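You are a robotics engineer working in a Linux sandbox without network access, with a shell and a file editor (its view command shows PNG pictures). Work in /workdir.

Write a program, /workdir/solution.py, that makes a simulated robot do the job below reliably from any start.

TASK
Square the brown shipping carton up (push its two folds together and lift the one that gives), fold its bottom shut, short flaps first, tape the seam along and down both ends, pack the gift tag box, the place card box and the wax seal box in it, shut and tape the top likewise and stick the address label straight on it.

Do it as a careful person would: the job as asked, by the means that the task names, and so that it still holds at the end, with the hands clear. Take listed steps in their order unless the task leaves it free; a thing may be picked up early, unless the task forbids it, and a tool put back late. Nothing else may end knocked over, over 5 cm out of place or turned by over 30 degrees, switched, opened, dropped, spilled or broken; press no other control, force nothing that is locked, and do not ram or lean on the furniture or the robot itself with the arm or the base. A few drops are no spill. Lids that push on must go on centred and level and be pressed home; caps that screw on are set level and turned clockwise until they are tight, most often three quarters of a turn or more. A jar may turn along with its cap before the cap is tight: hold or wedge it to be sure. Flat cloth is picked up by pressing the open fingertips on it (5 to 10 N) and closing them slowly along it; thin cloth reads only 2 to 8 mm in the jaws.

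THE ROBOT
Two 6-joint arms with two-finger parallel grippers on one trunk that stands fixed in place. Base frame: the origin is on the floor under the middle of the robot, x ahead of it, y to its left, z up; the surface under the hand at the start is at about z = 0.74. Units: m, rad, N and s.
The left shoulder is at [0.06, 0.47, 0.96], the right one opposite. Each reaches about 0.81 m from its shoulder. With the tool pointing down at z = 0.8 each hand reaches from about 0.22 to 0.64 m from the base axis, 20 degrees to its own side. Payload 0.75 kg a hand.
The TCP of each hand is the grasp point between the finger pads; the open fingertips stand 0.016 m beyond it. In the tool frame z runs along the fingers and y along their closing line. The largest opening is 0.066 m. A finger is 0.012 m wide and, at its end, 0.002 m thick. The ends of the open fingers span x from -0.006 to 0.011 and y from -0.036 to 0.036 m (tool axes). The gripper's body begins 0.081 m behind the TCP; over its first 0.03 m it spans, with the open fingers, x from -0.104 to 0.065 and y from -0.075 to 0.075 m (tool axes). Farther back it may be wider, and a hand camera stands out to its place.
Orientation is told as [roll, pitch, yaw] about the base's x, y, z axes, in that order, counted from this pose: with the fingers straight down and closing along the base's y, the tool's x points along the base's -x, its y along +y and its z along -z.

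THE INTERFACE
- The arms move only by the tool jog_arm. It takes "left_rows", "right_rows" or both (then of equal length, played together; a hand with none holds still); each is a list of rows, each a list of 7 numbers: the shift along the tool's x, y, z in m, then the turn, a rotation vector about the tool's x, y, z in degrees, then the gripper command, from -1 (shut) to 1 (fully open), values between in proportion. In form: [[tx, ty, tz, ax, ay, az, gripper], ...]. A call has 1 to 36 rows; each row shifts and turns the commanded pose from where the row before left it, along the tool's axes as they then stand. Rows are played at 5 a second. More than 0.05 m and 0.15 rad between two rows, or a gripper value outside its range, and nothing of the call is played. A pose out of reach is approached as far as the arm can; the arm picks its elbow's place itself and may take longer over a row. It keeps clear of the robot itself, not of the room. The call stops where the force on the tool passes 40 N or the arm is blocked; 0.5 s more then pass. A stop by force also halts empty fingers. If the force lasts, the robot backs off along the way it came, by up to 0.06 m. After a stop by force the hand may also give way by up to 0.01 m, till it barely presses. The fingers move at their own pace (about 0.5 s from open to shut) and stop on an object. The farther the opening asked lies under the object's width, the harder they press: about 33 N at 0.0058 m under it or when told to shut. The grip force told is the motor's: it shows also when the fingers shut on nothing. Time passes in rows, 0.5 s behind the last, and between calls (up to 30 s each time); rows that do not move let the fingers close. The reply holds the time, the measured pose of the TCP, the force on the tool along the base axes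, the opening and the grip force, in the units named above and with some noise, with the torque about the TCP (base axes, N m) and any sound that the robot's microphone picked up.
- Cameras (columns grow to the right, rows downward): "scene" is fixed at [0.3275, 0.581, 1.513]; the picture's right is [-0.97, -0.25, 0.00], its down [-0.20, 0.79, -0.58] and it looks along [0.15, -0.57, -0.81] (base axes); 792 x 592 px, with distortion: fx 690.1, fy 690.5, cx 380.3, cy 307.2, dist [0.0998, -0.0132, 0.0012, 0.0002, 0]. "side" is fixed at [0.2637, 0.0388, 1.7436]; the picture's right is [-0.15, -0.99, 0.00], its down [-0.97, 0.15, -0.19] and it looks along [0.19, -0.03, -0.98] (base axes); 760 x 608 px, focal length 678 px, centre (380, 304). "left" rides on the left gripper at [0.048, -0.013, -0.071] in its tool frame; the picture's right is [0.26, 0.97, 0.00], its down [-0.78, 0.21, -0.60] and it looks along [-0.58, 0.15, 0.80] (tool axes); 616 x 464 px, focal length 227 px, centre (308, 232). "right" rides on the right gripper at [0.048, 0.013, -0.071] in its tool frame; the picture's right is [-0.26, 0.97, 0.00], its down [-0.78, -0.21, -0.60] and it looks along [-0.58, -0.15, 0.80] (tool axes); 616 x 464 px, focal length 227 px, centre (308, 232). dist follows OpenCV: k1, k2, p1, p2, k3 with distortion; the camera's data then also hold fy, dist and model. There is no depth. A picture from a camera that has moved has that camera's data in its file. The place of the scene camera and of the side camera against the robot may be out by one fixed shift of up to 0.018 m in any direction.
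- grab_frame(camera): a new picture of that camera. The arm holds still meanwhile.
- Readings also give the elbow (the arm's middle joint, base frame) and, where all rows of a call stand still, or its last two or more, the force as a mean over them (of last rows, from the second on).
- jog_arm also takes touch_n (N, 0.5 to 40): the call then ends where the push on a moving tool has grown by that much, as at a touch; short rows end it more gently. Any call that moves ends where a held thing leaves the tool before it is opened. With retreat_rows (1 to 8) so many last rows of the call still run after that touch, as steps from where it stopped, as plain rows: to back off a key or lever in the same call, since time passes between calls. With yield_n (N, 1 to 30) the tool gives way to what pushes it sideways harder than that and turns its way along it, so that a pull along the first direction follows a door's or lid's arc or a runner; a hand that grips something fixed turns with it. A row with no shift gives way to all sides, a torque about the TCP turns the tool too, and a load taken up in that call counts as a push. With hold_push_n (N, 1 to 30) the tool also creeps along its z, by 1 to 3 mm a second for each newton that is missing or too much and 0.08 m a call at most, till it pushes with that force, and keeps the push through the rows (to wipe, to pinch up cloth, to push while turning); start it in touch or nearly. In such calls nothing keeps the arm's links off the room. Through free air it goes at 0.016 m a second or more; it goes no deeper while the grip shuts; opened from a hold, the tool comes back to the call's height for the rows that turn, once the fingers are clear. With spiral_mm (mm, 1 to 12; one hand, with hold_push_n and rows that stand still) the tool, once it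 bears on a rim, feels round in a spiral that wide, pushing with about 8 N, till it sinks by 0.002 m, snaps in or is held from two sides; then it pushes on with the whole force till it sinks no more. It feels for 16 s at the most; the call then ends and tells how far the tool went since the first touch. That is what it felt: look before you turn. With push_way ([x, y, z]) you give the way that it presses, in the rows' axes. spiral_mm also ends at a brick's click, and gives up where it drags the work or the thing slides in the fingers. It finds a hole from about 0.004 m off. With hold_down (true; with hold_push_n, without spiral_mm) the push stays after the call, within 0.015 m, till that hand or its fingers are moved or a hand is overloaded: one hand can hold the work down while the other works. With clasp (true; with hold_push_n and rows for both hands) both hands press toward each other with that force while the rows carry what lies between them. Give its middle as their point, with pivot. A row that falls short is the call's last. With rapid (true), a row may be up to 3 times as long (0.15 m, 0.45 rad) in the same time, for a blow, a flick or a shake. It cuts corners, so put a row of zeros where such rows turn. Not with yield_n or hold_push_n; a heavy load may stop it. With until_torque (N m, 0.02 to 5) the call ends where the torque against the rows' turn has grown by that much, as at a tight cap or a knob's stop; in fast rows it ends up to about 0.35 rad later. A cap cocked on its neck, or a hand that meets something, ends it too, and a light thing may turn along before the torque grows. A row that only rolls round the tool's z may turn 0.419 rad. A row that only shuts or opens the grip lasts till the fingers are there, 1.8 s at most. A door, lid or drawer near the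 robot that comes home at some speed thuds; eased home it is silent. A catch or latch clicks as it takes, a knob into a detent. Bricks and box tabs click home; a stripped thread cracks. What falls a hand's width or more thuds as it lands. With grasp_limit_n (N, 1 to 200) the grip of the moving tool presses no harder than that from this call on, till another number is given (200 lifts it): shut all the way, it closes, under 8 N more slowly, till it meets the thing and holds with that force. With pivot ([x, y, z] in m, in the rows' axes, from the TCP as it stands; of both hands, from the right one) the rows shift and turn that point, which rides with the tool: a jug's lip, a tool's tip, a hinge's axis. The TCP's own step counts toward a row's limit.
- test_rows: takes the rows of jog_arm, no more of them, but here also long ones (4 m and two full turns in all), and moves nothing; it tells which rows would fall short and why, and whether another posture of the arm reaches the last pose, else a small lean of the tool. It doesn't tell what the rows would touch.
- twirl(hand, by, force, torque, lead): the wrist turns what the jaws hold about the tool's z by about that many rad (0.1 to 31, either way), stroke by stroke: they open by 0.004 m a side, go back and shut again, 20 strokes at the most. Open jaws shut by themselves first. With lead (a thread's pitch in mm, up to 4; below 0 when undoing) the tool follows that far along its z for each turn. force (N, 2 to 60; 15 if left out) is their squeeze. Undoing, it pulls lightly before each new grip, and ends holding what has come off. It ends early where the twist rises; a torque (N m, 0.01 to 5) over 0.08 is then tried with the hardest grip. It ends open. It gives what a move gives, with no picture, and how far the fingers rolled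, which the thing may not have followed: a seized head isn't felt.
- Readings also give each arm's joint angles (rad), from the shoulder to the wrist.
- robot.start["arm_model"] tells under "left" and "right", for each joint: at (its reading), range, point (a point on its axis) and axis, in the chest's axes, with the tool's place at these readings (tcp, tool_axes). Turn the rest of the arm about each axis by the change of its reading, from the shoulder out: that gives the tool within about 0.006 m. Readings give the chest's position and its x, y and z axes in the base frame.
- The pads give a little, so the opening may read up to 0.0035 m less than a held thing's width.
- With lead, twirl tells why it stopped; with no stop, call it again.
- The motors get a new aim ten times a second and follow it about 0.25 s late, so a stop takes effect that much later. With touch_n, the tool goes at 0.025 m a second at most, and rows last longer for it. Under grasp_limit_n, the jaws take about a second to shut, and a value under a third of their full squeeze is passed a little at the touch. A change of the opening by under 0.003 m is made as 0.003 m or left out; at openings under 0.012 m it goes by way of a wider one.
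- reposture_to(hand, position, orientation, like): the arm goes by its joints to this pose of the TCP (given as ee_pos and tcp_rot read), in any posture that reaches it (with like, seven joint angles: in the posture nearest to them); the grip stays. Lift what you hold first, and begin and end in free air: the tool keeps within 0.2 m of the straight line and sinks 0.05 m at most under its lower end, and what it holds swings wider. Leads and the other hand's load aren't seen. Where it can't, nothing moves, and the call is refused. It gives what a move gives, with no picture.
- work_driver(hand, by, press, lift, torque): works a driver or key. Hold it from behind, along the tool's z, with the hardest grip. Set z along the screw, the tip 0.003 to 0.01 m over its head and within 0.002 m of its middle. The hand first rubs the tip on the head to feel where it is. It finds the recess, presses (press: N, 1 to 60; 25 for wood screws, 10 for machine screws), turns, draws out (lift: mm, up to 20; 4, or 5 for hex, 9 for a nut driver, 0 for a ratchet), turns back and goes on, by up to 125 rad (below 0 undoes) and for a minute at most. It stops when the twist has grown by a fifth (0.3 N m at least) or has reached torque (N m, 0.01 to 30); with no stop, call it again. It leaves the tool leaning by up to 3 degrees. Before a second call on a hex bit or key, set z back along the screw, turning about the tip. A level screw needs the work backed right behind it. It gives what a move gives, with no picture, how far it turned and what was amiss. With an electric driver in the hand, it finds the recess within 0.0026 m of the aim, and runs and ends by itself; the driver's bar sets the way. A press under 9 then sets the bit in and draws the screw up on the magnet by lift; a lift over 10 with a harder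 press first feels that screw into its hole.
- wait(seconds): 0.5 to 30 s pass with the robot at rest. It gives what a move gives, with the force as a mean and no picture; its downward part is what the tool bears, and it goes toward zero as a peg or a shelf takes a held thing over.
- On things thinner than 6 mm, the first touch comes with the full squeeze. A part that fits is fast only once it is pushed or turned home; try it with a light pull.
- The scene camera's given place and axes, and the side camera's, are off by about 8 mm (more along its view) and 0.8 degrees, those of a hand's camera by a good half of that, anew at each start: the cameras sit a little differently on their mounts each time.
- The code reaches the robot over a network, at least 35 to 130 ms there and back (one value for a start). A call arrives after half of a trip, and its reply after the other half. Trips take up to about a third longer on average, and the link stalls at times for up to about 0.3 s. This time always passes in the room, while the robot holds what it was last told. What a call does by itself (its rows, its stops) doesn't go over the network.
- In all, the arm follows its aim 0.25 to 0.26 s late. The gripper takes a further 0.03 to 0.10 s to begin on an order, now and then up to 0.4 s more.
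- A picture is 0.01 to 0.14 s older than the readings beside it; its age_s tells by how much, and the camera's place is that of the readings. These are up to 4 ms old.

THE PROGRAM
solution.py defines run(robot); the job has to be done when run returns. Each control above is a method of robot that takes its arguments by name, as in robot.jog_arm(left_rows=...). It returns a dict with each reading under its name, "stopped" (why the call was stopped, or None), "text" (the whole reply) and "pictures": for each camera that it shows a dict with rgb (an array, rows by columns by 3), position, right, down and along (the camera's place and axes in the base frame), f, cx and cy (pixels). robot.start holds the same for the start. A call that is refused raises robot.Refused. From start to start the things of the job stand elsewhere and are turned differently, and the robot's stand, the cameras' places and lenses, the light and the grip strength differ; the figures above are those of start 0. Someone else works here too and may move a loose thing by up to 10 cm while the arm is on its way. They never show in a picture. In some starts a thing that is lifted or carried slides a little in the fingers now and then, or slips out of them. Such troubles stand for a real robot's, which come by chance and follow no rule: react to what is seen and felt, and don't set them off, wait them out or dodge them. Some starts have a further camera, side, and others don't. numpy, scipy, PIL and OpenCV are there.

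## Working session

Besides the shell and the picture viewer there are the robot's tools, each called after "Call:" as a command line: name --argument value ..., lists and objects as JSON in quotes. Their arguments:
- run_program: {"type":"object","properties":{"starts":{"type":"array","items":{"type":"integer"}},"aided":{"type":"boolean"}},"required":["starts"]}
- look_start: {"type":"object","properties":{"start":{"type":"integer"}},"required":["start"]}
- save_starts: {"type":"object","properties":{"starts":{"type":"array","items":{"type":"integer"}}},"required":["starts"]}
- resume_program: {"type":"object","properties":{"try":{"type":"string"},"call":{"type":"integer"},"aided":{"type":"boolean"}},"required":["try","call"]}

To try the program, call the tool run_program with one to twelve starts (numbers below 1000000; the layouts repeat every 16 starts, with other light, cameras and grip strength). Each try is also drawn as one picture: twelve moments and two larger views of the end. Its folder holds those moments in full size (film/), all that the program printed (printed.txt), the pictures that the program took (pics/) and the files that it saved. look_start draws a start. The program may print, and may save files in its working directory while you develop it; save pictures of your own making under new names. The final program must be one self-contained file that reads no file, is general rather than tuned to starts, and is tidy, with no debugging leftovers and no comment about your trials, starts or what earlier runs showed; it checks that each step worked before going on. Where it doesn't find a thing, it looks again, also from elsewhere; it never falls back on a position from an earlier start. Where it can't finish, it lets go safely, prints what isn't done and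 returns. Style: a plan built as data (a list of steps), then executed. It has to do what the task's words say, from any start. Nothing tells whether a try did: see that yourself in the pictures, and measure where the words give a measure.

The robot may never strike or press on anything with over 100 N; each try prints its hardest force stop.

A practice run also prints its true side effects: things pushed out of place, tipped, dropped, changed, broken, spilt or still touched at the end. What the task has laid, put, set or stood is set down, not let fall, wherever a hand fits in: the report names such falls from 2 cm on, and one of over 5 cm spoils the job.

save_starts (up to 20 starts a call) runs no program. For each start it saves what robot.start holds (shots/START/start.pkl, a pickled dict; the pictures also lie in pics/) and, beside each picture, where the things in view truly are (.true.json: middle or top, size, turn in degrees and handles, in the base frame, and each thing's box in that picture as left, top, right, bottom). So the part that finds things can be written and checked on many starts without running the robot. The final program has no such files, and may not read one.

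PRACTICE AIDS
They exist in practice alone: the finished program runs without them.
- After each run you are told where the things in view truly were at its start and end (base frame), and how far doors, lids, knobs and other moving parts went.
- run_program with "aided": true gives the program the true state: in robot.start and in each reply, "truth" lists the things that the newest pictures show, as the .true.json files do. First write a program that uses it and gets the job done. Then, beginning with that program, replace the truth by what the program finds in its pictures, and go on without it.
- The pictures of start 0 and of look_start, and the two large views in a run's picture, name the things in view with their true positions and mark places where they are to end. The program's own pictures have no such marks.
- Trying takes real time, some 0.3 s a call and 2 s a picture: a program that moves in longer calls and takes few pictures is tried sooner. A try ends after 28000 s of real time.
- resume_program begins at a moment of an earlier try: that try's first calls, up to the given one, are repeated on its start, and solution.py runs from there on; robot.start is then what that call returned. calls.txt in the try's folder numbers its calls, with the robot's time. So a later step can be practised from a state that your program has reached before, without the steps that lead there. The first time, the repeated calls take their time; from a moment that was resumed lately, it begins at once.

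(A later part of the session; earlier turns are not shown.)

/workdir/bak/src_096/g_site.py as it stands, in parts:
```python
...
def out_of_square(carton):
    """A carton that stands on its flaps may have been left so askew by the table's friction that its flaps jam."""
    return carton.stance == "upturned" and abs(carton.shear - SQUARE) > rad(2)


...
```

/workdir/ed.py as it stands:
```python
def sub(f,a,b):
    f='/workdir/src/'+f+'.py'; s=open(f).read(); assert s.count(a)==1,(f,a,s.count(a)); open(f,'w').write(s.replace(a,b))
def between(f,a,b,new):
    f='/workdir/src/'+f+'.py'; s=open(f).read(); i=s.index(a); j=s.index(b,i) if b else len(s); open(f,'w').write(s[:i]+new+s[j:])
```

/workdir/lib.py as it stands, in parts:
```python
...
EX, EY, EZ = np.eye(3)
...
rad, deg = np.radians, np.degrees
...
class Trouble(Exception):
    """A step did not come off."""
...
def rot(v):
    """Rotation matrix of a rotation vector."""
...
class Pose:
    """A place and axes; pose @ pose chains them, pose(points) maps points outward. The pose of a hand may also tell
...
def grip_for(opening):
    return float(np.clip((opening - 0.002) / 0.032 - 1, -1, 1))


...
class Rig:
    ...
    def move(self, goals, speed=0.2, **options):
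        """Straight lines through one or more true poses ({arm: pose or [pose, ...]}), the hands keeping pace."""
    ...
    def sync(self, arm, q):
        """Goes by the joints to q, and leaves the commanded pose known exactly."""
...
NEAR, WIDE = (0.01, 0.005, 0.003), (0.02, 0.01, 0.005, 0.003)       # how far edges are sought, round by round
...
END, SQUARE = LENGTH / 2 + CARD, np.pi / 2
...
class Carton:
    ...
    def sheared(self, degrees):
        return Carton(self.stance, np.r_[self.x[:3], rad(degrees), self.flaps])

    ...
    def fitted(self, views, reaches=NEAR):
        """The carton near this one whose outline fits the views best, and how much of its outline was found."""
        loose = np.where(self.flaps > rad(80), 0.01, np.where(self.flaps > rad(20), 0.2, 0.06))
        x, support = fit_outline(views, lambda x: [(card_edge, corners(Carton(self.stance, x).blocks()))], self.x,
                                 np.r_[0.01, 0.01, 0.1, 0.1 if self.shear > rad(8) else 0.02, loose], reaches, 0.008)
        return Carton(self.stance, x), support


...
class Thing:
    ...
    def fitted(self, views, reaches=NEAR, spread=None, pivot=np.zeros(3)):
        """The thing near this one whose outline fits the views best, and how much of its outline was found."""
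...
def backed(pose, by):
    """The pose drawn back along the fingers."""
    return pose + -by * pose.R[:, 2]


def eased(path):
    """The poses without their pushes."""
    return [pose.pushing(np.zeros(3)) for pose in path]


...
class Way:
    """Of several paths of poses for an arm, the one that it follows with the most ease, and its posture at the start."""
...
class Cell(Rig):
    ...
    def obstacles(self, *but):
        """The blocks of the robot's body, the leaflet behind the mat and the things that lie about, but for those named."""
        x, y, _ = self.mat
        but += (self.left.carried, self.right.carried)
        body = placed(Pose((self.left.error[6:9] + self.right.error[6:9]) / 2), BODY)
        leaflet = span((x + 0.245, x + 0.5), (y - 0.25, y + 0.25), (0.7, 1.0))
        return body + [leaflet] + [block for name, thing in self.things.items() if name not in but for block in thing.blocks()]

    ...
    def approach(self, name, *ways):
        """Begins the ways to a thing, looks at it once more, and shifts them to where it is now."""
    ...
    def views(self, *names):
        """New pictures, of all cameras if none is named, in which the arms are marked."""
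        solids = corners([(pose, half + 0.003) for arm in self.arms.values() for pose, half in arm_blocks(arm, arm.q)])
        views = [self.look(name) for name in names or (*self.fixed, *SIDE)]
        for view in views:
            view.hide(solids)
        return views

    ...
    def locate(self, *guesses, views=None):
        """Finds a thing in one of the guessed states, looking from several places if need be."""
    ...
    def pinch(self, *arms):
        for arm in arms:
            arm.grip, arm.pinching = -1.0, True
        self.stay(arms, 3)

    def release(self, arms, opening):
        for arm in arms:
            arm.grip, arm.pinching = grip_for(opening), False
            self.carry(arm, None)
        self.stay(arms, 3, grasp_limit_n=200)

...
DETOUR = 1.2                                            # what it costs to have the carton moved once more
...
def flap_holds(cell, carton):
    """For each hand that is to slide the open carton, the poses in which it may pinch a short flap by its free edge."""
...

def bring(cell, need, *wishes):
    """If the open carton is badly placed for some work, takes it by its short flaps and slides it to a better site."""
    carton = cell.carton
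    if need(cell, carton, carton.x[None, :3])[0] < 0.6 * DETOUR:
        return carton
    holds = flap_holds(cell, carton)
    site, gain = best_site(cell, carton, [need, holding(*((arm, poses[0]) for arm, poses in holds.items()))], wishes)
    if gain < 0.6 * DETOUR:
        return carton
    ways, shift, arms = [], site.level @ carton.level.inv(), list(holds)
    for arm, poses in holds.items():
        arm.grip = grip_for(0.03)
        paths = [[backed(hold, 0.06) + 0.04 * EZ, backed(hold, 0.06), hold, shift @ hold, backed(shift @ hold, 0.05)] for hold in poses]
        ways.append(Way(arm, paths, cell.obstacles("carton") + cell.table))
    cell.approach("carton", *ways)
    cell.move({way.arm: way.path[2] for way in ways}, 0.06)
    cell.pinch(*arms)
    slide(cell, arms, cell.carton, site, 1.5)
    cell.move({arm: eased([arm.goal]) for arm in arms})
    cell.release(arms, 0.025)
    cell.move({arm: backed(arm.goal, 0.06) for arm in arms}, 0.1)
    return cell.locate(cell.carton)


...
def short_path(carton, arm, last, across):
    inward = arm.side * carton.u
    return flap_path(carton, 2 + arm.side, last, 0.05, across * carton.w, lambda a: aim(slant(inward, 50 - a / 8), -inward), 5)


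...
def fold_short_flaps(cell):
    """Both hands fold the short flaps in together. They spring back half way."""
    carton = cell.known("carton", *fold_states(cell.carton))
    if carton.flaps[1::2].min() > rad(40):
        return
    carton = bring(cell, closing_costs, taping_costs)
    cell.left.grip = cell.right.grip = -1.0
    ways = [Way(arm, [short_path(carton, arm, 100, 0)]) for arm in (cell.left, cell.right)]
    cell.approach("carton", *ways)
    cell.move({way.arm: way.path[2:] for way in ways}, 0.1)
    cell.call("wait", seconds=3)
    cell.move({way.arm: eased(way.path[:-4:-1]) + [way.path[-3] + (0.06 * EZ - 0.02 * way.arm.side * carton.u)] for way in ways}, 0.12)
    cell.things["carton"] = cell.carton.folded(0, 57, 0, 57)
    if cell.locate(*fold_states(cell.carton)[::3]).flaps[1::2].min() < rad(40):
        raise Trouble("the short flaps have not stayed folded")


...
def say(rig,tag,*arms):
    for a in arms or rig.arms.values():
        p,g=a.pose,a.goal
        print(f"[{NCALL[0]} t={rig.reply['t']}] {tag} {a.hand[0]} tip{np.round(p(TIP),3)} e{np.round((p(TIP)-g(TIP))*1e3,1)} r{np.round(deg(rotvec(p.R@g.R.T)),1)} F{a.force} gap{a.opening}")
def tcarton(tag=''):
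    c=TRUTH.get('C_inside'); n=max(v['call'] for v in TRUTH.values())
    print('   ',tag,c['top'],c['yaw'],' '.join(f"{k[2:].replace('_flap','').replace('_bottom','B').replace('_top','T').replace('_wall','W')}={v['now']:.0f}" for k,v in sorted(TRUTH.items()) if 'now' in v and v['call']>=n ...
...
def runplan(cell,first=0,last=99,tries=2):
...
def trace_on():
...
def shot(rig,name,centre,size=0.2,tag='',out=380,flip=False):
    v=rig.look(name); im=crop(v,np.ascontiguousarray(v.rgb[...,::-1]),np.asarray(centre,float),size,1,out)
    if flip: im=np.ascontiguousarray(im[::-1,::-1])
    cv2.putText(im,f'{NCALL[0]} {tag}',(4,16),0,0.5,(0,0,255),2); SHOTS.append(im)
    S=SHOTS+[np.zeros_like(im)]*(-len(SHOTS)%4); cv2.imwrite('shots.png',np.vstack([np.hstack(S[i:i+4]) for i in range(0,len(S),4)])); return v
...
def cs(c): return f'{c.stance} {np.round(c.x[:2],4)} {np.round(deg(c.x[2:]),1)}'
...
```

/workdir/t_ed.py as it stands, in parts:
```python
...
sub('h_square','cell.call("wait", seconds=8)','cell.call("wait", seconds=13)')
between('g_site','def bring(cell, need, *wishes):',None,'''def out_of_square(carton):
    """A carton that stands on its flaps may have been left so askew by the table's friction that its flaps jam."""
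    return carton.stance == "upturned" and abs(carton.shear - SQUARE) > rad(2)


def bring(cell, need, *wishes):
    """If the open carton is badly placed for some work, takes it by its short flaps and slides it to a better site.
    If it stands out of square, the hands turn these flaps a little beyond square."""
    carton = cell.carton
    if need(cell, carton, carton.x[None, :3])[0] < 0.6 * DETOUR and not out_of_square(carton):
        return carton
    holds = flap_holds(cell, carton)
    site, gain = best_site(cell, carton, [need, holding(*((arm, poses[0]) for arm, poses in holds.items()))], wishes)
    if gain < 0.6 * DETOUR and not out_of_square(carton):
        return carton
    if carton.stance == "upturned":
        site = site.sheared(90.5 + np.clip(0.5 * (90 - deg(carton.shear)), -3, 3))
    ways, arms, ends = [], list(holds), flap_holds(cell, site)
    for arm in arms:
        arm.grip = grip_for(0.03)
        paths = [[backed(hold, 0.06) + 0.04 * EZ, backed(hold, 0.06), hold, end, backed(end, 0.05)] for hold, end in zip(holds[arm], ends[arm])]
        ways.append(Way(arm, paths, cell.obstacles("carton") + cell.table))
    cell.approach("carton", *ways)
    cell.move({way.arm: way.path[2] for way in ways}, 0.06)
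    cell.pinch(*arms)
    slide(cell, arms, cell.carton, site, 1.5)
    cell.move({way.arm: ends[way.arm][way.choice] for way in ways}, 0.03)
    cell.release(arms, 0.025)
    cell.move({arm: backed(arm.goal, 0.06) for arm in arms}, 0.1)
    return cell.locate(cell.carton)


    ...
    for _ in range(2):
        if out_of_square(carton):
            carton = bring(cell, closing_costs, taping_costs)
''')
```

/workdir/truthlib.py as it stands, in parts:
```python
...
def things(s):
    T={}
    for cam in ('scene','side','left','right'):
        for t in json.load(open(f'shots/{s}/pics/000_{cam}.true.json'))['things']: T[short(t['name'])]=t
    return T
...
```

View /workdir/shots.png

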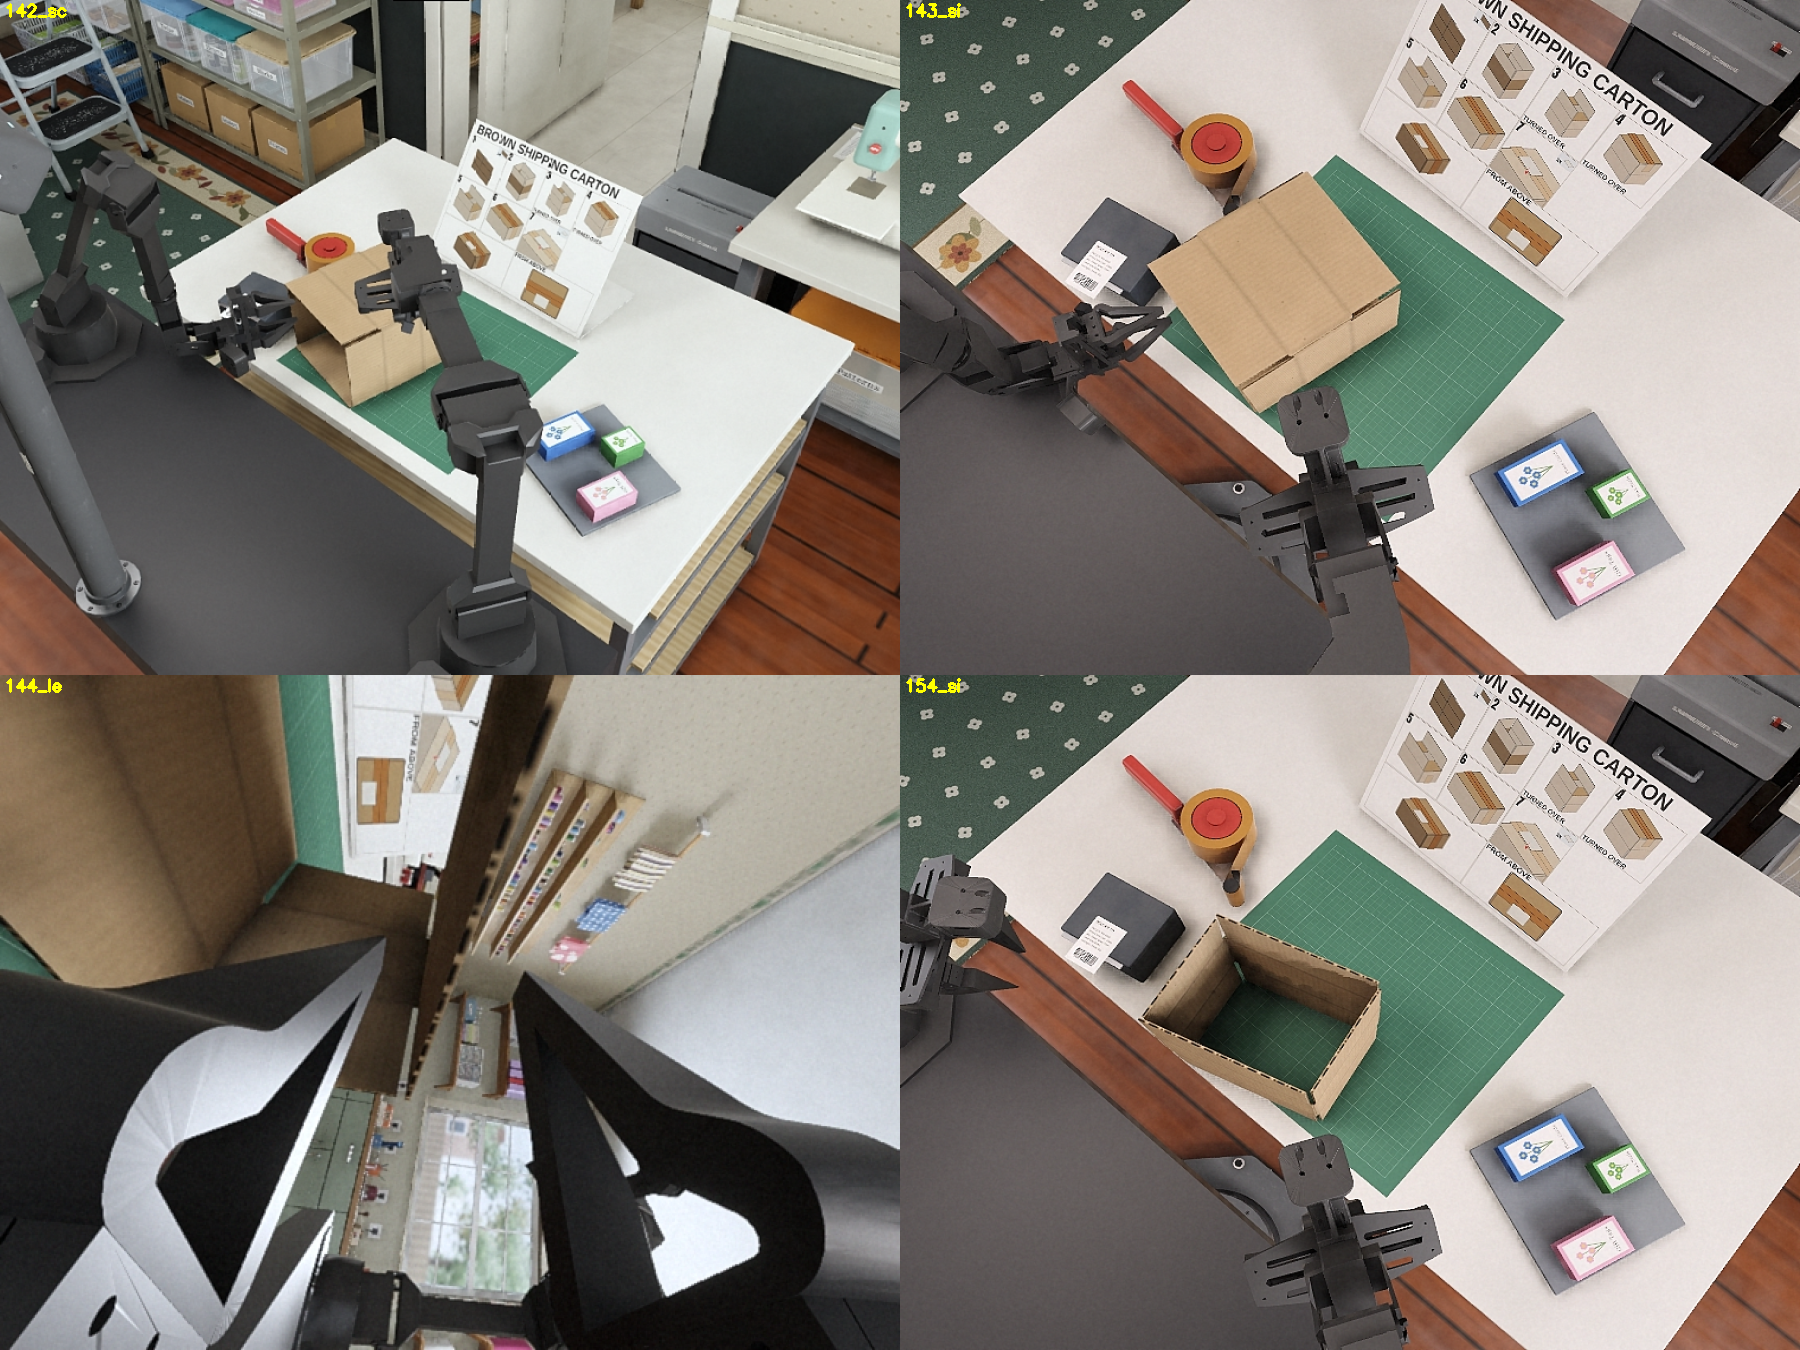

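```bash
cd /workdir && grep -n "bring(" src/*.py && cat > ed107.py <<'EOF'
from ed import *
sub('g_site','''def bring(cell, need, *wishes):
    """If the open carton is badly placed for some work, takes it by its short flaps and slides it to a better site."""
    carton = cell.carton
    if need(cell, carton, carton.x[None, :3])[0] < 0.6 * DETOUR:
        return carton
''','''def out_of_square(carton):
    """Whether the carton stands, open at both ends, too far out of square for its flaps to fold."""
    return carton.stance == "upturned" and abs(carton.shear - SQUARE) > rad(3)


def bring(cell, need, *wishes):
    """If the open carton is badly placed for some work, takes it by its short flaps and slides it to a better site.
    One that stands out of square is also lifted a little, so that it springs back free of the table's friction."""
    carton = cell.carton
    if need(cell, carton, carton.x[None, :3])[0] < 0.6 * DETOUR and not out_of_square(carton):
        return carton
''')
sub('g_site','''    if gain < 0.6 * DETOUR:
        return carton
    ways''','''    if gain < 0.6 * DETOUR and not out_of_square(carton):
        return carton
    ways''')
sub('g_site','''    cell.move({arm: eased([arm.goal]) for arm in arms})
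''','''    if out_of_square(carton):
        cell.move({arm: eased([arm.goal + height * EZ for height in (0.016, 0.016, 0.016, 0)]) for arm in arms}, 0.03)
        cell.things["carton"] = site.sheared(90)
    cell.move({arm: eased([arm.goal]) for arm in arms})
''')
sub('k_fold','''    carton = bring(cell, closing_costs, taping_costs)
''','''    carton = bring(cell, closing_costs, taping_costs)
    if out_of_square(carton):
        raise Trouble("the carton does not stand square")
''')
EOF
python3 ed107.py && cat > e107.py <<'EOF'
RESUME=(106,106,231)
def main(cell):
    trace_on()
    for a in cell.arms.values(): cell.sync(a,a.q)
    cell.locate(cell.carton); tcarton('before')
    g=globals()['bring']
    def b(*a): r=g(*a); tcarton('brought'); return r
    globals()['bring']=b
    runplan(cell,5,6,3); tcarton('end')
EOF
./mk e107.py
```

```text
src/g_site.py:81:def bring(cell, need, *wishes):
src/h_square.py:124:    carton = bring(cell, bending_costs)
src/j_pack.py:126:        bring(cell, packing_costs)
src/j_pack.py:139:    bring(cell, packing_costs)
src/k_fold.py:79:    carton = bring(cell, closing_costs, taping_costs)
```

Call:
resume_program --try "105_start231" --call 133 --aided true

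```text
start 231: the program ran to its end; ended at 282 s after 78 calls; force stops 0; side effects: none; picture: runs/107_start231/film.png
truly, at the start (base frame, m): gift tag box middle [0.436, -0.429, 0.764], turned 69.0 degrees; brown shipping carton inside top [0.418, 0.089, 0.818], turned -97.0 degrees; place card box middle [0.498, -0.298, 0.763], turned 69.0 degrees; wax seal box middle [0.541, -0.392, 0.766], turned 69.0 degrees; address label middle [0.325, 0.343, 0.815], turned -81.0 degrees; brown shipping carton left bottom flap middle [0.382, 0.124, 0.748], turned to 0.0 degrees (shut 90.0, open 0.0); brown shipping carton front bottom flap middle [0.375, 0.095, 0.742], turned to 0.0 degrees (shut 90.0, open 0.0); brown shipping carton left wall middle [0.461, 0.114, 0.748], turned to 2.0 degrees (shut 90.0, open 0.0); brown shipping carton left top flap middle [0.541, 0.105, 0.748], turned to 0.0 degrees (shut 90.0, open 0.0); brown shipping carton front top flap middle [0.541, 0.075, 0.742], turned to 0.0 degrees (shut 90.0, open 0.0); order board middle [0.491, -0.37, 0.744], turned 69.0 degrees; label feeder middle [0.369, 0.35, 0.777], turned -81.0 degrees; brown shipping carton back bottom flap middle [0.357, -0.054, 0.751], turned to 0.0 degrees (shut 90.0, open 0.0); brown shipping carton right wall middle [0.436, -0.094, 0.744], turned to 2.0 degrees (shut 90.0, open 0.0); brown shipping carton right bottom flap middle [0.357, -0.085, 0.744], turned to -0.0 degrees (shut 90.0, open 0.0); brown shipping carton back wall middle [0.44, -0.064, 0.751], turned to 178.0 degrees (shut 90.0, open 0.0)
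truly, at the end (base frame, m): brown shipping carton middle [0.316, 0.037, 0.861], turned -72.0 degrees; gift tag box middle [0.436, -0.429, 0.764], turned 69.0 degrees; brown shipping carton inside top [0.389, 0.061, 0.901], turned -72.0 degrees; place card box middle [0.498, -0.298, 0.763], turned 69.0 degrees; wax seal box middle [0.541, -0.392, 0.766], turned 69.0 degrees; address label middle [0.325, 0.343, 0.815], turned -81.0 degrees; brown shipping carton left bottom flap middle [0.368, 0.126, 0.906], turned to 86.1 degrees (shut 90.0, open 0.0); brown shipping carton front bottom flap middle [0.34, 0.045, 0.936], turned to 41.4 degrees (shut 90.0, open 0.0); brown shipping carton left wall middle [0.356, 0.163, 0.861], turned to 89.9 degrees (shut 90.0, open 0.0); brown shipping carton right bottom flap middle [0.41, -0.004, 0.906], turned to 86.1 degrees (shut 90.0, open 0.0); brown shipping carton right wall middle [0.422, -0.041, 0.861], turned to 89.9 degrees (shut 90.0, open 0.0); brown shipping carton back bottom flap middle [0.438, 0.077, 0.936], turned to 41.5 degrees (shut 90.0, open 0.0); brown shipping carton left top flap middle [0.356, 0.163, 0.782], turned to 0.0 degrees (shut 90.0, open 0.0); label feeder middle [0.369, 0.35, 0.777], turned -81.0 degrees; brown shipping carton right top flap middle [0.422, -0.041, 0.782], turned to -0.1 degrees (shut 90.0, open 0.0); brown shipping carton back wall middle [0.462, 0.085, 0.861], turned to 90.1 degrees (shut 90.0, open 0.0)
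truly, parts that move: brown shipping carton left bottom flap turns from 90 (shut) to 0 (open) degrees: 0 at the start, -0.5 to 101.4 on the way, 86.1 at the end; brown shipping carton front bottom flap turns from 90 (shut) to 0 (open) degrees: 0 at the start, -3.1 to 73.5 on the way, 41.4 at the end; brown shipping carton left wall turns from 90 (shut) to 0 (open) degrees: 2 at the start, 2 to 135 on the way, 89.9 at the end; brown shipping carton left top flap turns from 90 (shut) to 0 (open) degrees: 0 at the start, 0 to 0 on the way, 0 at the end; brown shipping carton front top flap turns from 90 (shut) to 0 (open) degrees: 0 at the start, 0 to 1.4 on the way, 1.2 at the end; brown shipping carton back bottom flap turns from 90 (shut) to 0 (open) degrees: 0 at the start, -9.9 to 75.7 on the way, 41.5 at the end; brown shipping carton right wall turns from 90 (shut) to 0 (open) degrees: 2 at the start, 2 to 135 on the way, 89.9 at the end; brown shipping carton right bottom flap turns from 90 (shut) to 0 (open) degrees: -0 at the start, -0.1 to 100.1 on the way, 86.1 at the end
```

```bash
cd /workdir && cat runs/107_start231/out.txt | cut -c1-190; cat runs/107_start231/calls.txt | head -3; ls runs/107_start231
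```

```text
[113]   spot upturned [0.3773 0.0592] [-74.7  84.1  -0.7  -0.    1.7   5.3] s=0.78 d=[-6.  7.]
    before [0.382, 0.071, 0.901] -75.0 backB=0 backW=95 frontB=0 leftB=5 leftT=0 leftW=85 rightB=0 rightT=-0 rightW=85
--- 5 fold the bottom's short flaps [call 113 t=180.9]
[113]   best_site [0.383 0.052] -75 gain 0.1
[120]   spot upturned [0.3778 0.0588] [-74.   83.7  -0.6   0.3   1.6   4.2] s=0.81 d=[ 0. -0.]
[132]   spot upturned [0.3861 0.0533] [-73.5  88.   -0.2  -0.1   1.4   4.9] s=0.78 d=[3. 1.]
    brought [0.392, 0.061, 0.901] -73.0 backB=0 frontB=0 frontT=1 leftB=5 leftT=0 leftW=88 rightB=-0 rightT=-0 rightW=88
[139]   spot upturned [0.3859 0.0529] [-73.5  87.8  -0.    0.1   1.3   5.4] s=0.85 d=[-0. -0.]
[147]   spot upturned [0.3826 0.0509] [-73.2  87.4  -0.9  53.8   2.1  58.3] s=0.82 d=[-3. -2.]
--- 6 fold the bottom's long flaps [call 147 t=218.5]
[154]   spot upturned [0.3826 0.0509] [-72.9  87.3  -0.8  54.    1.3  57.9] s=0.77 d=[ 0. -0.]
[175]   best_site [0.397 0.066] -70 gain 0.1
[184]   spot upturned [0.3824 0.0554] [-72.3  90.   41.5  88.   42.6  87.9] s=0.82 d=[-0.  5.]
--- end [call 184 t=281.0]
    end [0.389, 0.061, 0.901] -72.0 backB=42 backW=90 frontB=41 leftB=86 leftT=0 leftW=90 rightB=86 rightT=-0 rightW=90
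1 1.8 s reposture_to
2 3.2 s reposture_to
3 3.3 s grab_frame
calls.txt
ck_5.pkl
ck_6.pkl
ck_end.pkl
film
film.png
im
log.pkl
out.txt
pics
printed.txt
solution.py
```

```bash
cd /workdir && cat > e108.py <<'EOF'
RESUME=(106,106,231)
def main(cell):
    trace_on()
    for a in cell.arms.values(): cell.sync(a,a.q)
    carton=cell.locate(cell.carton); tcarton('before')
    cell.left.grip = cell.right.grip = -1.0
    ways = [Way(arm, [short_path(carton, arm, 100, 0)]) for arm in (cell.left, cell.right)]
    cell.approach("carton", *ways)
    for k in range(2,8):
        cell.move({way.arm: way.path[k] for way in ways}, 0.1)
        shot(cell,'side',carton.top,0.42,f'k{k}',out=470); tcarton(f'k{k}'); say(cell,'')
EOF
./mk e108.py
```

```text
(no output)
```

Call:
resume_program --try "105_start231" --call 133 --aided true

```text
start 231: the program ran to its end; ended at 193 s after 26 calls; force stops 0; side effects: order left bottom is still touched; order back bottom is still touched; order right bottom is still touched; order front bottom is still touched; picture: runs/108_start231/film.png
truly, at the start (base frame, m): gift tag box middle [0.436, -0.429, 0.764], turned 69.0 degrees; brown shipping carton inside top [0.418, 0.089, 0.818], turned -97.0 degrees; place card box middle [0.498, -0.298, 0.763], turned 69.0 degrees; wax seal box middle [0.541, -0.392, 0.766], turned 69.0 degrees; address label middle [0.325, 0.343, 0.815], turned -81.0 degrees; brown shipping carton left bottom flap middle [0.382, 0.124, 0.748], turned to 0.0 degrees (shut 90.0, open 0.0); brown shipping carton front bottom flap middle [0.375, 0.095, 0.742], turned to 0.0 degrees (shut 90.0, open 0.0); brown shipping carton left wall middle [0.461, 0.114, 0.748], turned to 2.0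 degrees (shut 90.0, open 0.0); brown shipping carton left top flap middle [0.541, 0.105, 0.748], turned to 0.0 degrees (shut 90.0, open 0.0); brown shipping carton front top flap middle [0.541, 0.075, 0.742], turned to 0.0 degrees (shut 90.0, open 0.0); order board middle [0.491, -0.37, 0.744], turned 69.0 degrees; label feeder middle [0.369, 0.35, 0.777], turned -81.0 degrees; brown shipping carton back bottom flap middle [0.357, -0.054, 0.751], turned to 0.0 degrees (shut 90.0, open 0.0); brown shipping carton right wall middle [0.436, -0.094, 0.744], turned to 2.0 degrees (shut 90.0, open 0.0); brown shipping carton right bottom flap middle [0.357, -0.085, 0.744], turned to -0.0 degrees (shut 90.0, open 0.0); brown shipping carton back wall middle [0.44, -0.064, 0.751], turned to 178.0 degrees (shut 90.0, open 0.0)
truly, at the end (base frame, m): brown shipping carton middle [0.308, 0.05, 0.861], turned -26.0 degrees; gift tag box middle [0.436, -0.429, 0.764], turned 69.0 degrees; brown shipping carton inside top [0.341, 0.119, 0.901], turned -26.0 degrees; place card box middle [0.498, -0.298, 0.763], turned 69.0 degrees; wax seal box middle [0.541, -0.392, 0.766], turned 69.0 degrees; address label middle [0.325, 0.343, 0.815], turned -81.0 degrees; brown shipping carton right bottom flap middle [0.477, 0.018, 0.941], turned to 3.0 degrees (shut 90.0, open 0.0); brown shipping carton left bottom flap middle [0.288, 0.107, 0.941], turned to 4.8 degrees (shut 90.0, open 0.0); brown shipping carton back bottom flap middle [0.458, 0.077, 0.945], turned to -1.4 degrees (shut 90.0, open 0.0); brown shipping carton front bottom flap middle [0.307, 0.048, 0.945], turned to -2.5 degrees (shut 90.0, open 0.0); brown shipping carton left wall middle [0.288, 0.11, 0.861],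 turned to 34.5 degrees (shut 90.0, open 0.0); brown shipping carton right wall middle [0.478, 0.016, 0.861], turned to 34.5 degrees (shut 90.0, open 0.0); brown shipping carton back wall middle [0.458, 0.076, 0.861], turned to 145.5 degrees (shut 90.0, open 0.0); brown shipping carton left top flap middle [0.288, 0.11, 0.782], turned to 0.0 degrees (shut 90.0, open 0.0); brown shipping carton right top flap middle [0.478, 0.016, 0.782], turned to -0.1 degrees (shut 90.0, open 0.0); brown shipping carton front top flap middle [0.308, 0.049, 0.778], turned to -0.3 degrees (shut 90.0, open 0.0)
truly, parts that move: brown shipping carton left bottom flap turns from 90 (shut) to 0 (open) degrees: 0 at the start, 0 to 13.8 on the way, 4.8 at the end; brown shipping carton front bottom flap turns from 90 (shut) to 0 (open) degrees: 0 at the start, -3 to 0 on the way, -2.5 at the end; brown shipping carton left wall turns from 90 (shut) to 0 (open) degrees: 2 at the start, 2 to 84.6 on the way, 34.5 at the end; brown shipping carton left top flap turns from 90 (shut) to 0 (open) degrees: 0 at the start, 0 to 0 on the way, 0 at the end; brown shipping carton front top flap turns from 90 (shut) to 0 (open) degrees: 0 at the start, -0.3 to 1.2 on the way, -0.3 at the end; brown shipping carton back bottom flap turns from 90 (shut) to 0 (open) degrees: 0 at the start, -1.5 to 0.2 on the way, -1.4 at the end; brown shipping carton right wall turns from 90 (shut) to 0 (open) degrees: 2 at the start, 2 to 84.6 on the way, 34.5 at the end; brown shipping carton right bottom flap turns from 90 (shut) to 0 (open) degrees: -0 at the start, -0 to 9.4 on the way, 3 at the end
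```

```bash
cd /workdir && cat runs/108_start231/out.txt | cut -c1-170
```

```text
[113]   spot upturned [0.3773 0.059 ] [-74.7  84.   -0.6   0.    1.6   5.4] s=0.78 d=[-6.  7.]
    before [0.382, 0.071, 0.901] -75.0 backB=0 backW=95 frontB=0 leftB=5 leftT=0 leftW=85 rightB=0 rightT=-0 rightW=85
[120]   spot upturned [0.3768 0.0583] [-74.7  84.1  -0.1   0.5   1.3   4.9] s=0.82 d=[-0. -1.]
    k2 [0.382, 0.07, 0.901] -75.0 backB=0 backW=95 frontB=0 frontT=1 leftB=6 leftT=0 leftW=85 rightB=2 rightT=-0 rightW=85
[122 t=187.9]  l tip[0.349 0.162 0.951] e[ 0.3  0.5 -2.5] r[-0.1  0.  -0. ] F[-5.9  5.9 -0.7] gap0.0
[122 t=187.9]  r tip[ 0.407 -0.051  0.951] e[ 1.3 -1.  -1.5] r[-0.3 -0.2 -0.2] F[-9.3 -7.4 -0.1] gap0.0
    k3 [0.381, 0.068, 0.901] -74.0 backB=0 backW=95 frontB=0 frontT=1 leftB=14 leftT=0 leftW=85 rightB=9 rightT=-0 rightW=85
[124 t=188.8]  l tip[0.352 0.154 0.949] e[ 1.6  3.4 -2.6] r[-0.   0.1  0.6] F[-6.7  8.4  0.6] gap0.0
[124 t=188.8]  r tip[ 0.409 -0.045  0.953] e[ 5.2 -5.1 -0.3] r[ 0.  -0.1 -0.8] F[ -8.  -10.5   0.9] gap0.0
    k4 [0.368, 0.108, 0.901] -40.0 backB=-2 backW=129 frontB=-2 frontT=1 leftB=7 leftT=0 leftW=50 rightB=5 rightT=-0 rightW=50
[126 t=190.0]  l tip[0.35  0.139 0.945] e[-1.8 -1.3 -3.4] r[-0.1  0.2 -0.3] F[-6.9  5.6 -0.3] gap0.0
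[126 t=190.0]  r tip[ 0.4   -0.026  0.949] e[-2.3  3.3 -1.8] r[0.  0.  0.2] F[-9.1 -8.6 -1.5] gap0.0
    k5 [0.357, 0.113, 0.901] -33.0 backB=-2 backW=138 frontB=-3 frontT=1 leftB=6 leftT=0 leftW=42 rightB=4 rightT=-0 rightW=42
[128 t=191.0]  l tip[0.351 0.129 0.937] e[-2.7 -2.2 -5. ] r[ 0.   0.5 -0.6] F[-6.4  6.4 -0.1] gap0.0
[128 t=191.0]  r tip[ 0.395 -0.015  0.944] e[-5.3  5.1 -2. ] r[-0.  -0.2  0.7] F[ -7.9 -10.1   1.2] gap0.0
    k6 [0.347, 0.118, 0.901] -29.0 backB=-2 backW=144 frontB=-3 frontT=0 leftB=6 leftT=0 leftW=36 rightB=3 rightT=-0 rightW=36
[130 t=191.9]  l tip[0.352 0.122 0.929] e[-2.7 -1.5 -6.1] r[ 0.4  0.4 -0.7] F[-6.6  6.6 -0.2] gap0.0
[130 t=191.9]  r tip[ 0.394 -0.007  0.939] e[-5.2  4.1 -1.1] r[0.1 0.  0.3] F[-8.  -9.5  2.7] gap0.0
    k7 [0.341, 0.119, 0.901] -26.0 backB=-1 backW=146 frontB=-2 frontT=-0 leftB=5 leftT=0 leftW=34 rightB=3 rightT=-0 rightW=34
[132 t=192.9]  l tip[0.355 0.118 0.921] e[-1.4 -0.6 -6.2] r[ 0.4  0.7 -0.4] F[-6.   7.1  1. ] gap0.0
[132 t=192.9]  r tip[ 0.395 -0.004  0.929] e[-3.3  2.  -4.1] r[-0.1 -0.   0.5] F[ -8.4 -10.2   0.8] gap0.0
```

View /workdir/runs/108_start231/shots.png

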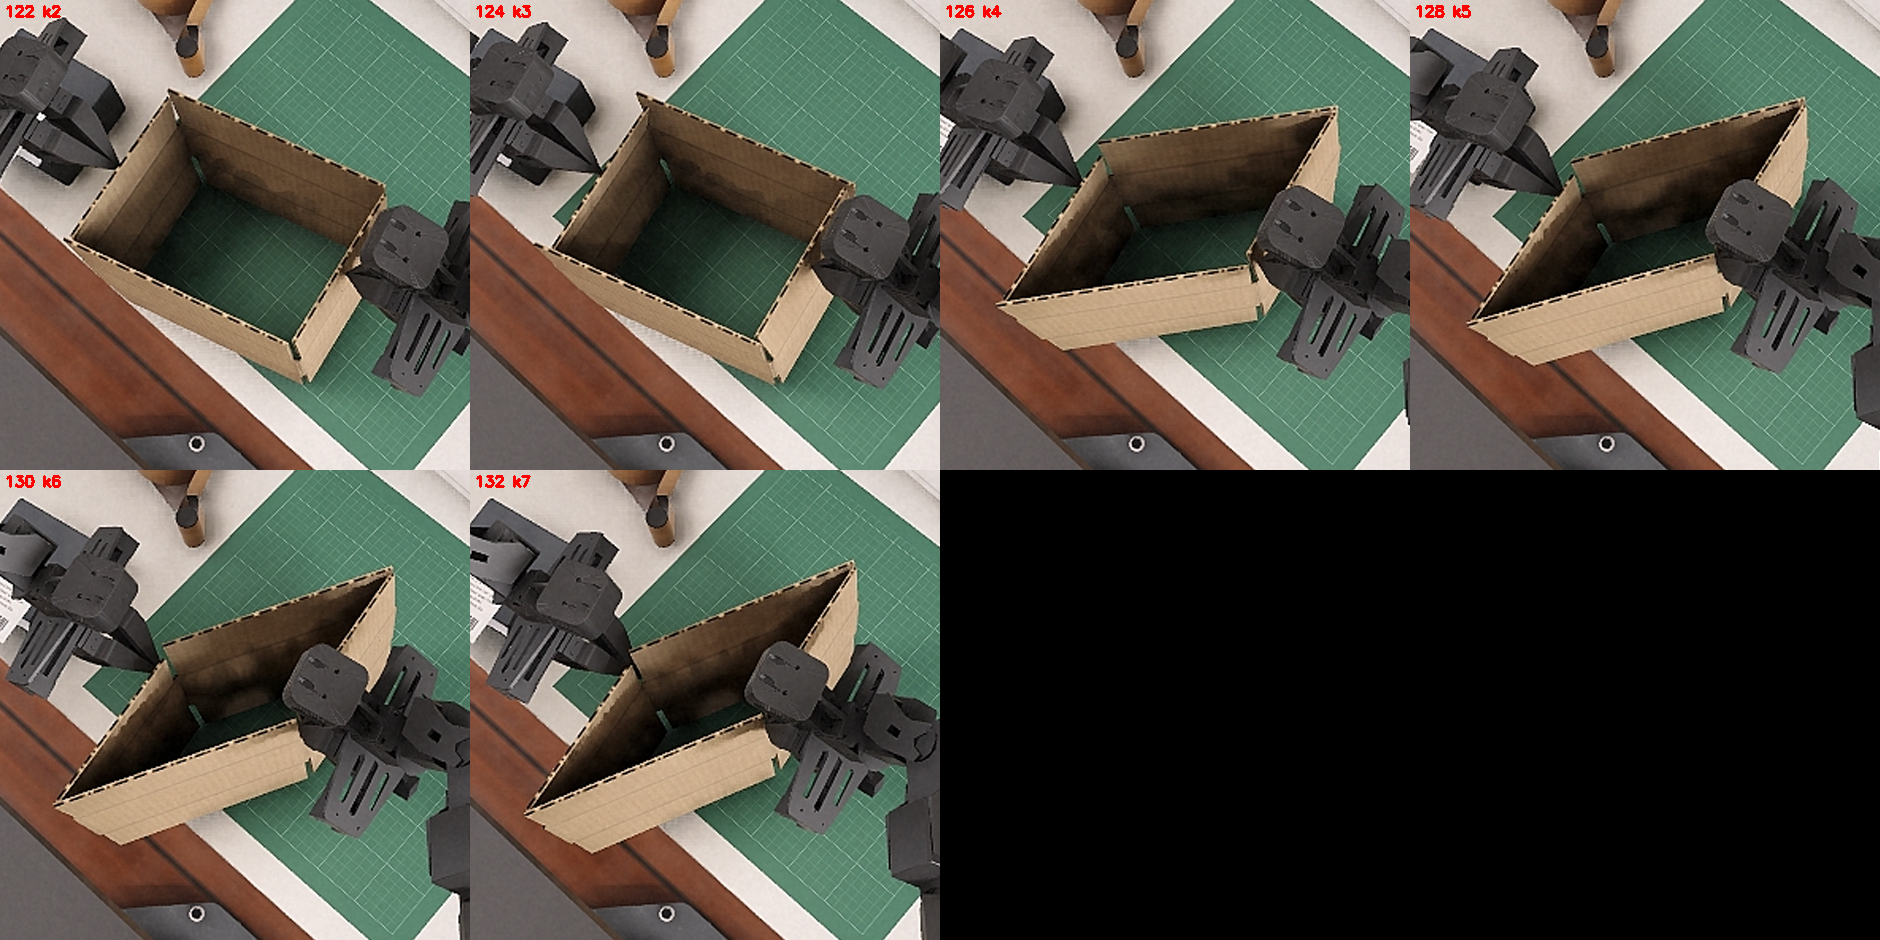

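```bash
cd /workdir && cat > e109.py <<'EOF'
RESUME=(106,106,231)
def main(cell):
    trace_on()
    for a in cell.arms.values(): cell.sync(a,a.q)
    carton=cell.locate(cell.carton); tcarton('before')
    holds=flap_holds(cell,carton); ways=[]; arms=list(holds)
    for arm, poses in holds.items():
        arm.grip = grip_for(0.03)
        ways.append(Way(arm, [[backed(hold, 0.06) + 0.04 * EZ, backed(hold, 0.06), hold] for hold in poses], cell.obstacles("carton") + cell.table))
    print([w.choice for w in ways])
    cell.approach("carton", *ways)
    cell.move({way.arm: way.path[2] for way in ways}, 0.06)
    cell.pinch(*arms)
    def see(tag):
        c,s=cell.carton.fitted(cell.views(),WIDE); cell.things['carton']=c; print(tag,cs(c),round(s,2)); tcarton(tag)
    see('pinched')
    G={a:a.goal for a in arms}
    for turn,lift in ((0,0.016),(6,0.016),(-6,0.016),(0,0.016),(6,0),(0,0)):
        T={a:Pose(g.p,rot(rad(turn)*EZ)@g.R) for a,g in G.items()}
        cell.move({a:[a.goal+lift*EZ,T[a]+lift*EZ,T[a]+lift*EZ,T[a]] for a in arms},0.03)
        see(f'turn {turn} lift {lift}')
    cell.release(arms,0.025); cell.move({arm: backed(arm.goal, 0.06) for arm in arms}, 0.1); see('released')
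EOF
./mk e109.py
```

```text
(no output)
```

Call:
resume_program --try "105_start231" --call 133 --aided true

```text
start 231: the program ran to its end; ended at 215 s after 56 calls; force stops 0; side effects: none; picture: runs/109_start231/film.png
truly, at the start (base frame, m): gift tag box middle [0.436, -0.429, 0.764], turned 69.0 degrees; brown shipping carton inside top [0.418, 0.089, 0.818], turned -97.0 degrees; place card box middle [0.498, -0.298, 0.763], turned 69.0 degrees; wax seal box middle [0.541, -0.392, 0.766], turned 69.0 degrees; address label middle [0.325, 0.343, 0.815], turned -81.0 degrees; brown shipping carton left bottom flap middle [0.382, 0.124, 0.748], turned to 0.0 degrees (shut 90.0, open 0.0); brown shipping carton front bottom flap middle [0.375, 0.095, 0.742], turned to 0.0 degrees (shut 90.0, open 0.0); brown shipping carton left wall middle [0.461, 0.114, 0.748], turned to 2.0 degrees (shut 90.0, open 0.0); brown shipping carton left top flap middle [0.541, 0.105, 0.748], turned to 0.0 degrees (shut 90.0, open 0.0); brown shipping carton front top flap middle [0.541, 0.075, 0.742], turned to 0.0 degrees (shut 90.0, open 0.0); order board middle [0.491, -0.37, 0.744], turned 69.0 degrees; label feeder middle [0.369, 0.35, 0.777], turned -81.0 degrees; brown shipping carton back bottom flap middle [0.357, -0.054, 0.751], turned to 0.0 degrees (shut 90.0, open 0.0); brown shipping carton right wall middle [0.436, -0.094, 0.744], turned to 2.0 degrees (shut 90.0, open 0.0); brown shipping carton right bottom flap middle [0.357, -0.085, 0.744], turned to -0.0 degrees (shut 90.0, open 0.0); brown shipping carton back wall middle [0.44, -0.064, 0.751], turned to 178.0 degrees (shut 90.0, open 0.0)
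truly, at the end (base frame, m): brown shipping carton middle [0.313, 0.044, 0.861], turned -73.0 degrees; gift tag box middle [0.436, -0.429, 0.764], turned 69.0 degrees; brown shipping carton inside top [0.386, 0.067, 0.901], turned -73.0 degrees; place card box middle [0.498, -0.298, 0.763], turned 69.0 degrees; wax seal box middle [0.541, -0.392, 0.766], turned 69.0 degrees; address label middle [0.325, 0.343, 0.815], turned -81.0 degrees; brown shipping carton left bottom flap middle [0.355, 0.164, 0.941], turned to 4.9 degrees (shut 90.0, open 0.0); brown shipping carton right bottom flap middle [0.418, -0.036, 0.941], turned to 0.4 degrees (shut 90.0, open 0.0); brown shipping carton front bottom flap middle [0.313, 0.044, 0.945], turned to 0.0 degrees (shut 90.0, open 0.0); brown shipping carton back bottom flap middle [0.46, 0.087, 0.945], turned to 0.2 degrees (shut 90.0, open 0.0); brown shipping carton left wall middle [0.354, 0.167, 0.861], turned to 88.7 degrees (shut 90.0, open 0.0); brown shipping carton right wall middle [0.418, -0.037, 0.861], turned to 88.7 degrees (shut 90.0, open 0.0); brown shipping carton back wall middle [0.46, 0.087, 0.861], turned to 91.3 degrees (shut 90.0, open 0.0); brown shipping carton left top flap middle [0.354, 0.167, 0.782], turned to 0.0 degrees (shut 90.0, open 0.0); brown shipping carton right top flap middle [0.418, -0.037, 0.782], turned to -0.1 degrees (shut 90.0, open 0.0); brown shipping carton front top flap middle [0.313, 0.044, 0.778], turned to 0.9 degrees (shut 90.0, open 0.0)
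truly, parts that move: brown shipping carton left bottom flap turns from 90 (shut) to 0 (open) degrees: 0 at the start, 0 to 5.5 on the way, 4.9 at the end; brown shipping carton front bottom flap turns from 90 (shut) to 0 (open) degrees: 0 at the start, 0 to 0 on the way, 0 at the end; brown shipping carton left wall turns from 90 (shut) to 0 (open) degrees: 2 at the start, 2 to 94.5 on the way, 88.7 at the end; brown shipping carton left top flap turns from 90 (shut) to 0 (open) degrees: 0 at the start, 0 to 0 on the way, 0 at the end; brown shipping carton front top flap turns from 90 (shut) to 0 (open) degrees: 0 at the start, 0 to 1.2 on the way, 0.9 at the end; brown shipping carton back bottom flap turns from 90 (shut) to 0 (open) degrees: 0 at the start, 0 to 0.2 on the way, 0.2 at the end; brown shipping carton right wall turns from 90 (shut) to 0 (open) degrees: 2 at the start, 2 to 94.5 on the way, 88.7 at the end; brown shipping carton right bottom flap turns from 90 (shut) to 0 (open) degrees: -0 at the start, -0.4 to 0.8 on the way, 0.4 at the end
```

```bash
cd /workdir && cat runs/109_start231/out.txt | cut -c1-150
```

```text
[113]   spot upturned [0.3773 0.059 ] [-74.7  84.1  -0.6   0.1   1.6   5.2] s=0.77 d=[-6.  7.]
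    before [0.382, 0.071, 0.901] -75.0 backB=0 backW=95 frontB=0 leftB=5 leftT=0 leftW=85 rightB=0 rightT=-0 rightW=85
[0, 0]
[120]   spot upturned [0.3777 0.0587] [-74.1  83.8  -0.5   0.1   1.7   4.3] s=0.81 d=[ 0. -0.]
pinched upturned [0.3815 0.0585] [-71.9  86.3  -0.6   0.3   1.5   5. ] 0.7
    pinched [0.387, 0.067, 0.901] -73.0 backB=0 backW=92 frontB=0 frontT=1 leftB=5 leftT=0 leftW=88 rightB=1 rightT=-0 rightW=88
turn 0 lift 0.016 upturned [0.3803 0.0594] [-71.9  87.2  -0.2   0.3   1.1   5. ] 0.78
    turn 0 lift 0.016 [0.386, 0.067, 0.901] -73.0 backB=0 backW=92 frontB=0 frontT=1 leftB=5 leftT=0 leftW=88 rightB=-0 rightT=-0 rightW=88
turn 6 lift 0.016 upturned [0.3809 0.0611] [-71.8  93.6  -0.8   0.7   1.7   5.9] 0.76
    turn 6 lift 0.016 [0.388, 0.061, 0.901] -72.0 backB=0 backT=0 backW=86 frontB=0 leftB=5 leftT=0 leftW=94 rightB=-0 rightT=-0 rightW=94
turn -6 lift 0.016 upturned [0.3812 0.0599] [-72.6  82.3  -0.3   0.4   1.2   5.7] 0.74
    turn -6 lift 0.016 [0.385, 0.074, 0.902] -73.0 backB=0 backW=97 frontB=0 frontT=1 leftB=5 leftT=0 leftW=83 rightB=-0 rightT=-0 rightW=83
turn 0 lift 0.016 upturned [0.3804 0.0615] [-72.5  88.5  -0.5  -0.2   1.3   6.6] 0.69
    turn 0 lift 0.016 [0.386, 0.067, 0.902] -73.0 backB=0 backW=91 frontB=0 frontT=1 leftB=5 leftT=0 leftW=89 rightB=0 rightT=-0 rightW=89
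turn 6 lift 0 upturned [0.3793 0.0608] [-72.   93.3  -0.   -0.3   1.    5.2] 0.73
    turn 6 lift 0 [0.388, 0.06, 0.902] -73.0 backB=0 backT=0 backW=86 frontB=0 leftB=5 leftT=0 leftW=94 rightB=-0 rightT=-0 rightW=94
turn 0 lift 0 upturned [0.38   0.0604] [-72.2  88.1  -0.1  -0.6   1.2   6.4] 0.74
    turn 0 lift 0 [0.386, 0.067, 0.902] -73.0 backB=0 backW=91 frontB=0 frontT=1 leftB=5 leftT=0 leftW=89 rightB=1 rightT=-0 rightW=89
released upturned [0.3802 0.0597] [-71.8  87.6  -0.2   0.4   1.    4.6] 0.8
    released [0.386, 0.067, 0.901] -73.0 backB=0 backW=91 frontB=0 frontT=1 leftB=5 leftT=0 leftW=89 rightB=0 rightT=-0 rightW=89
```

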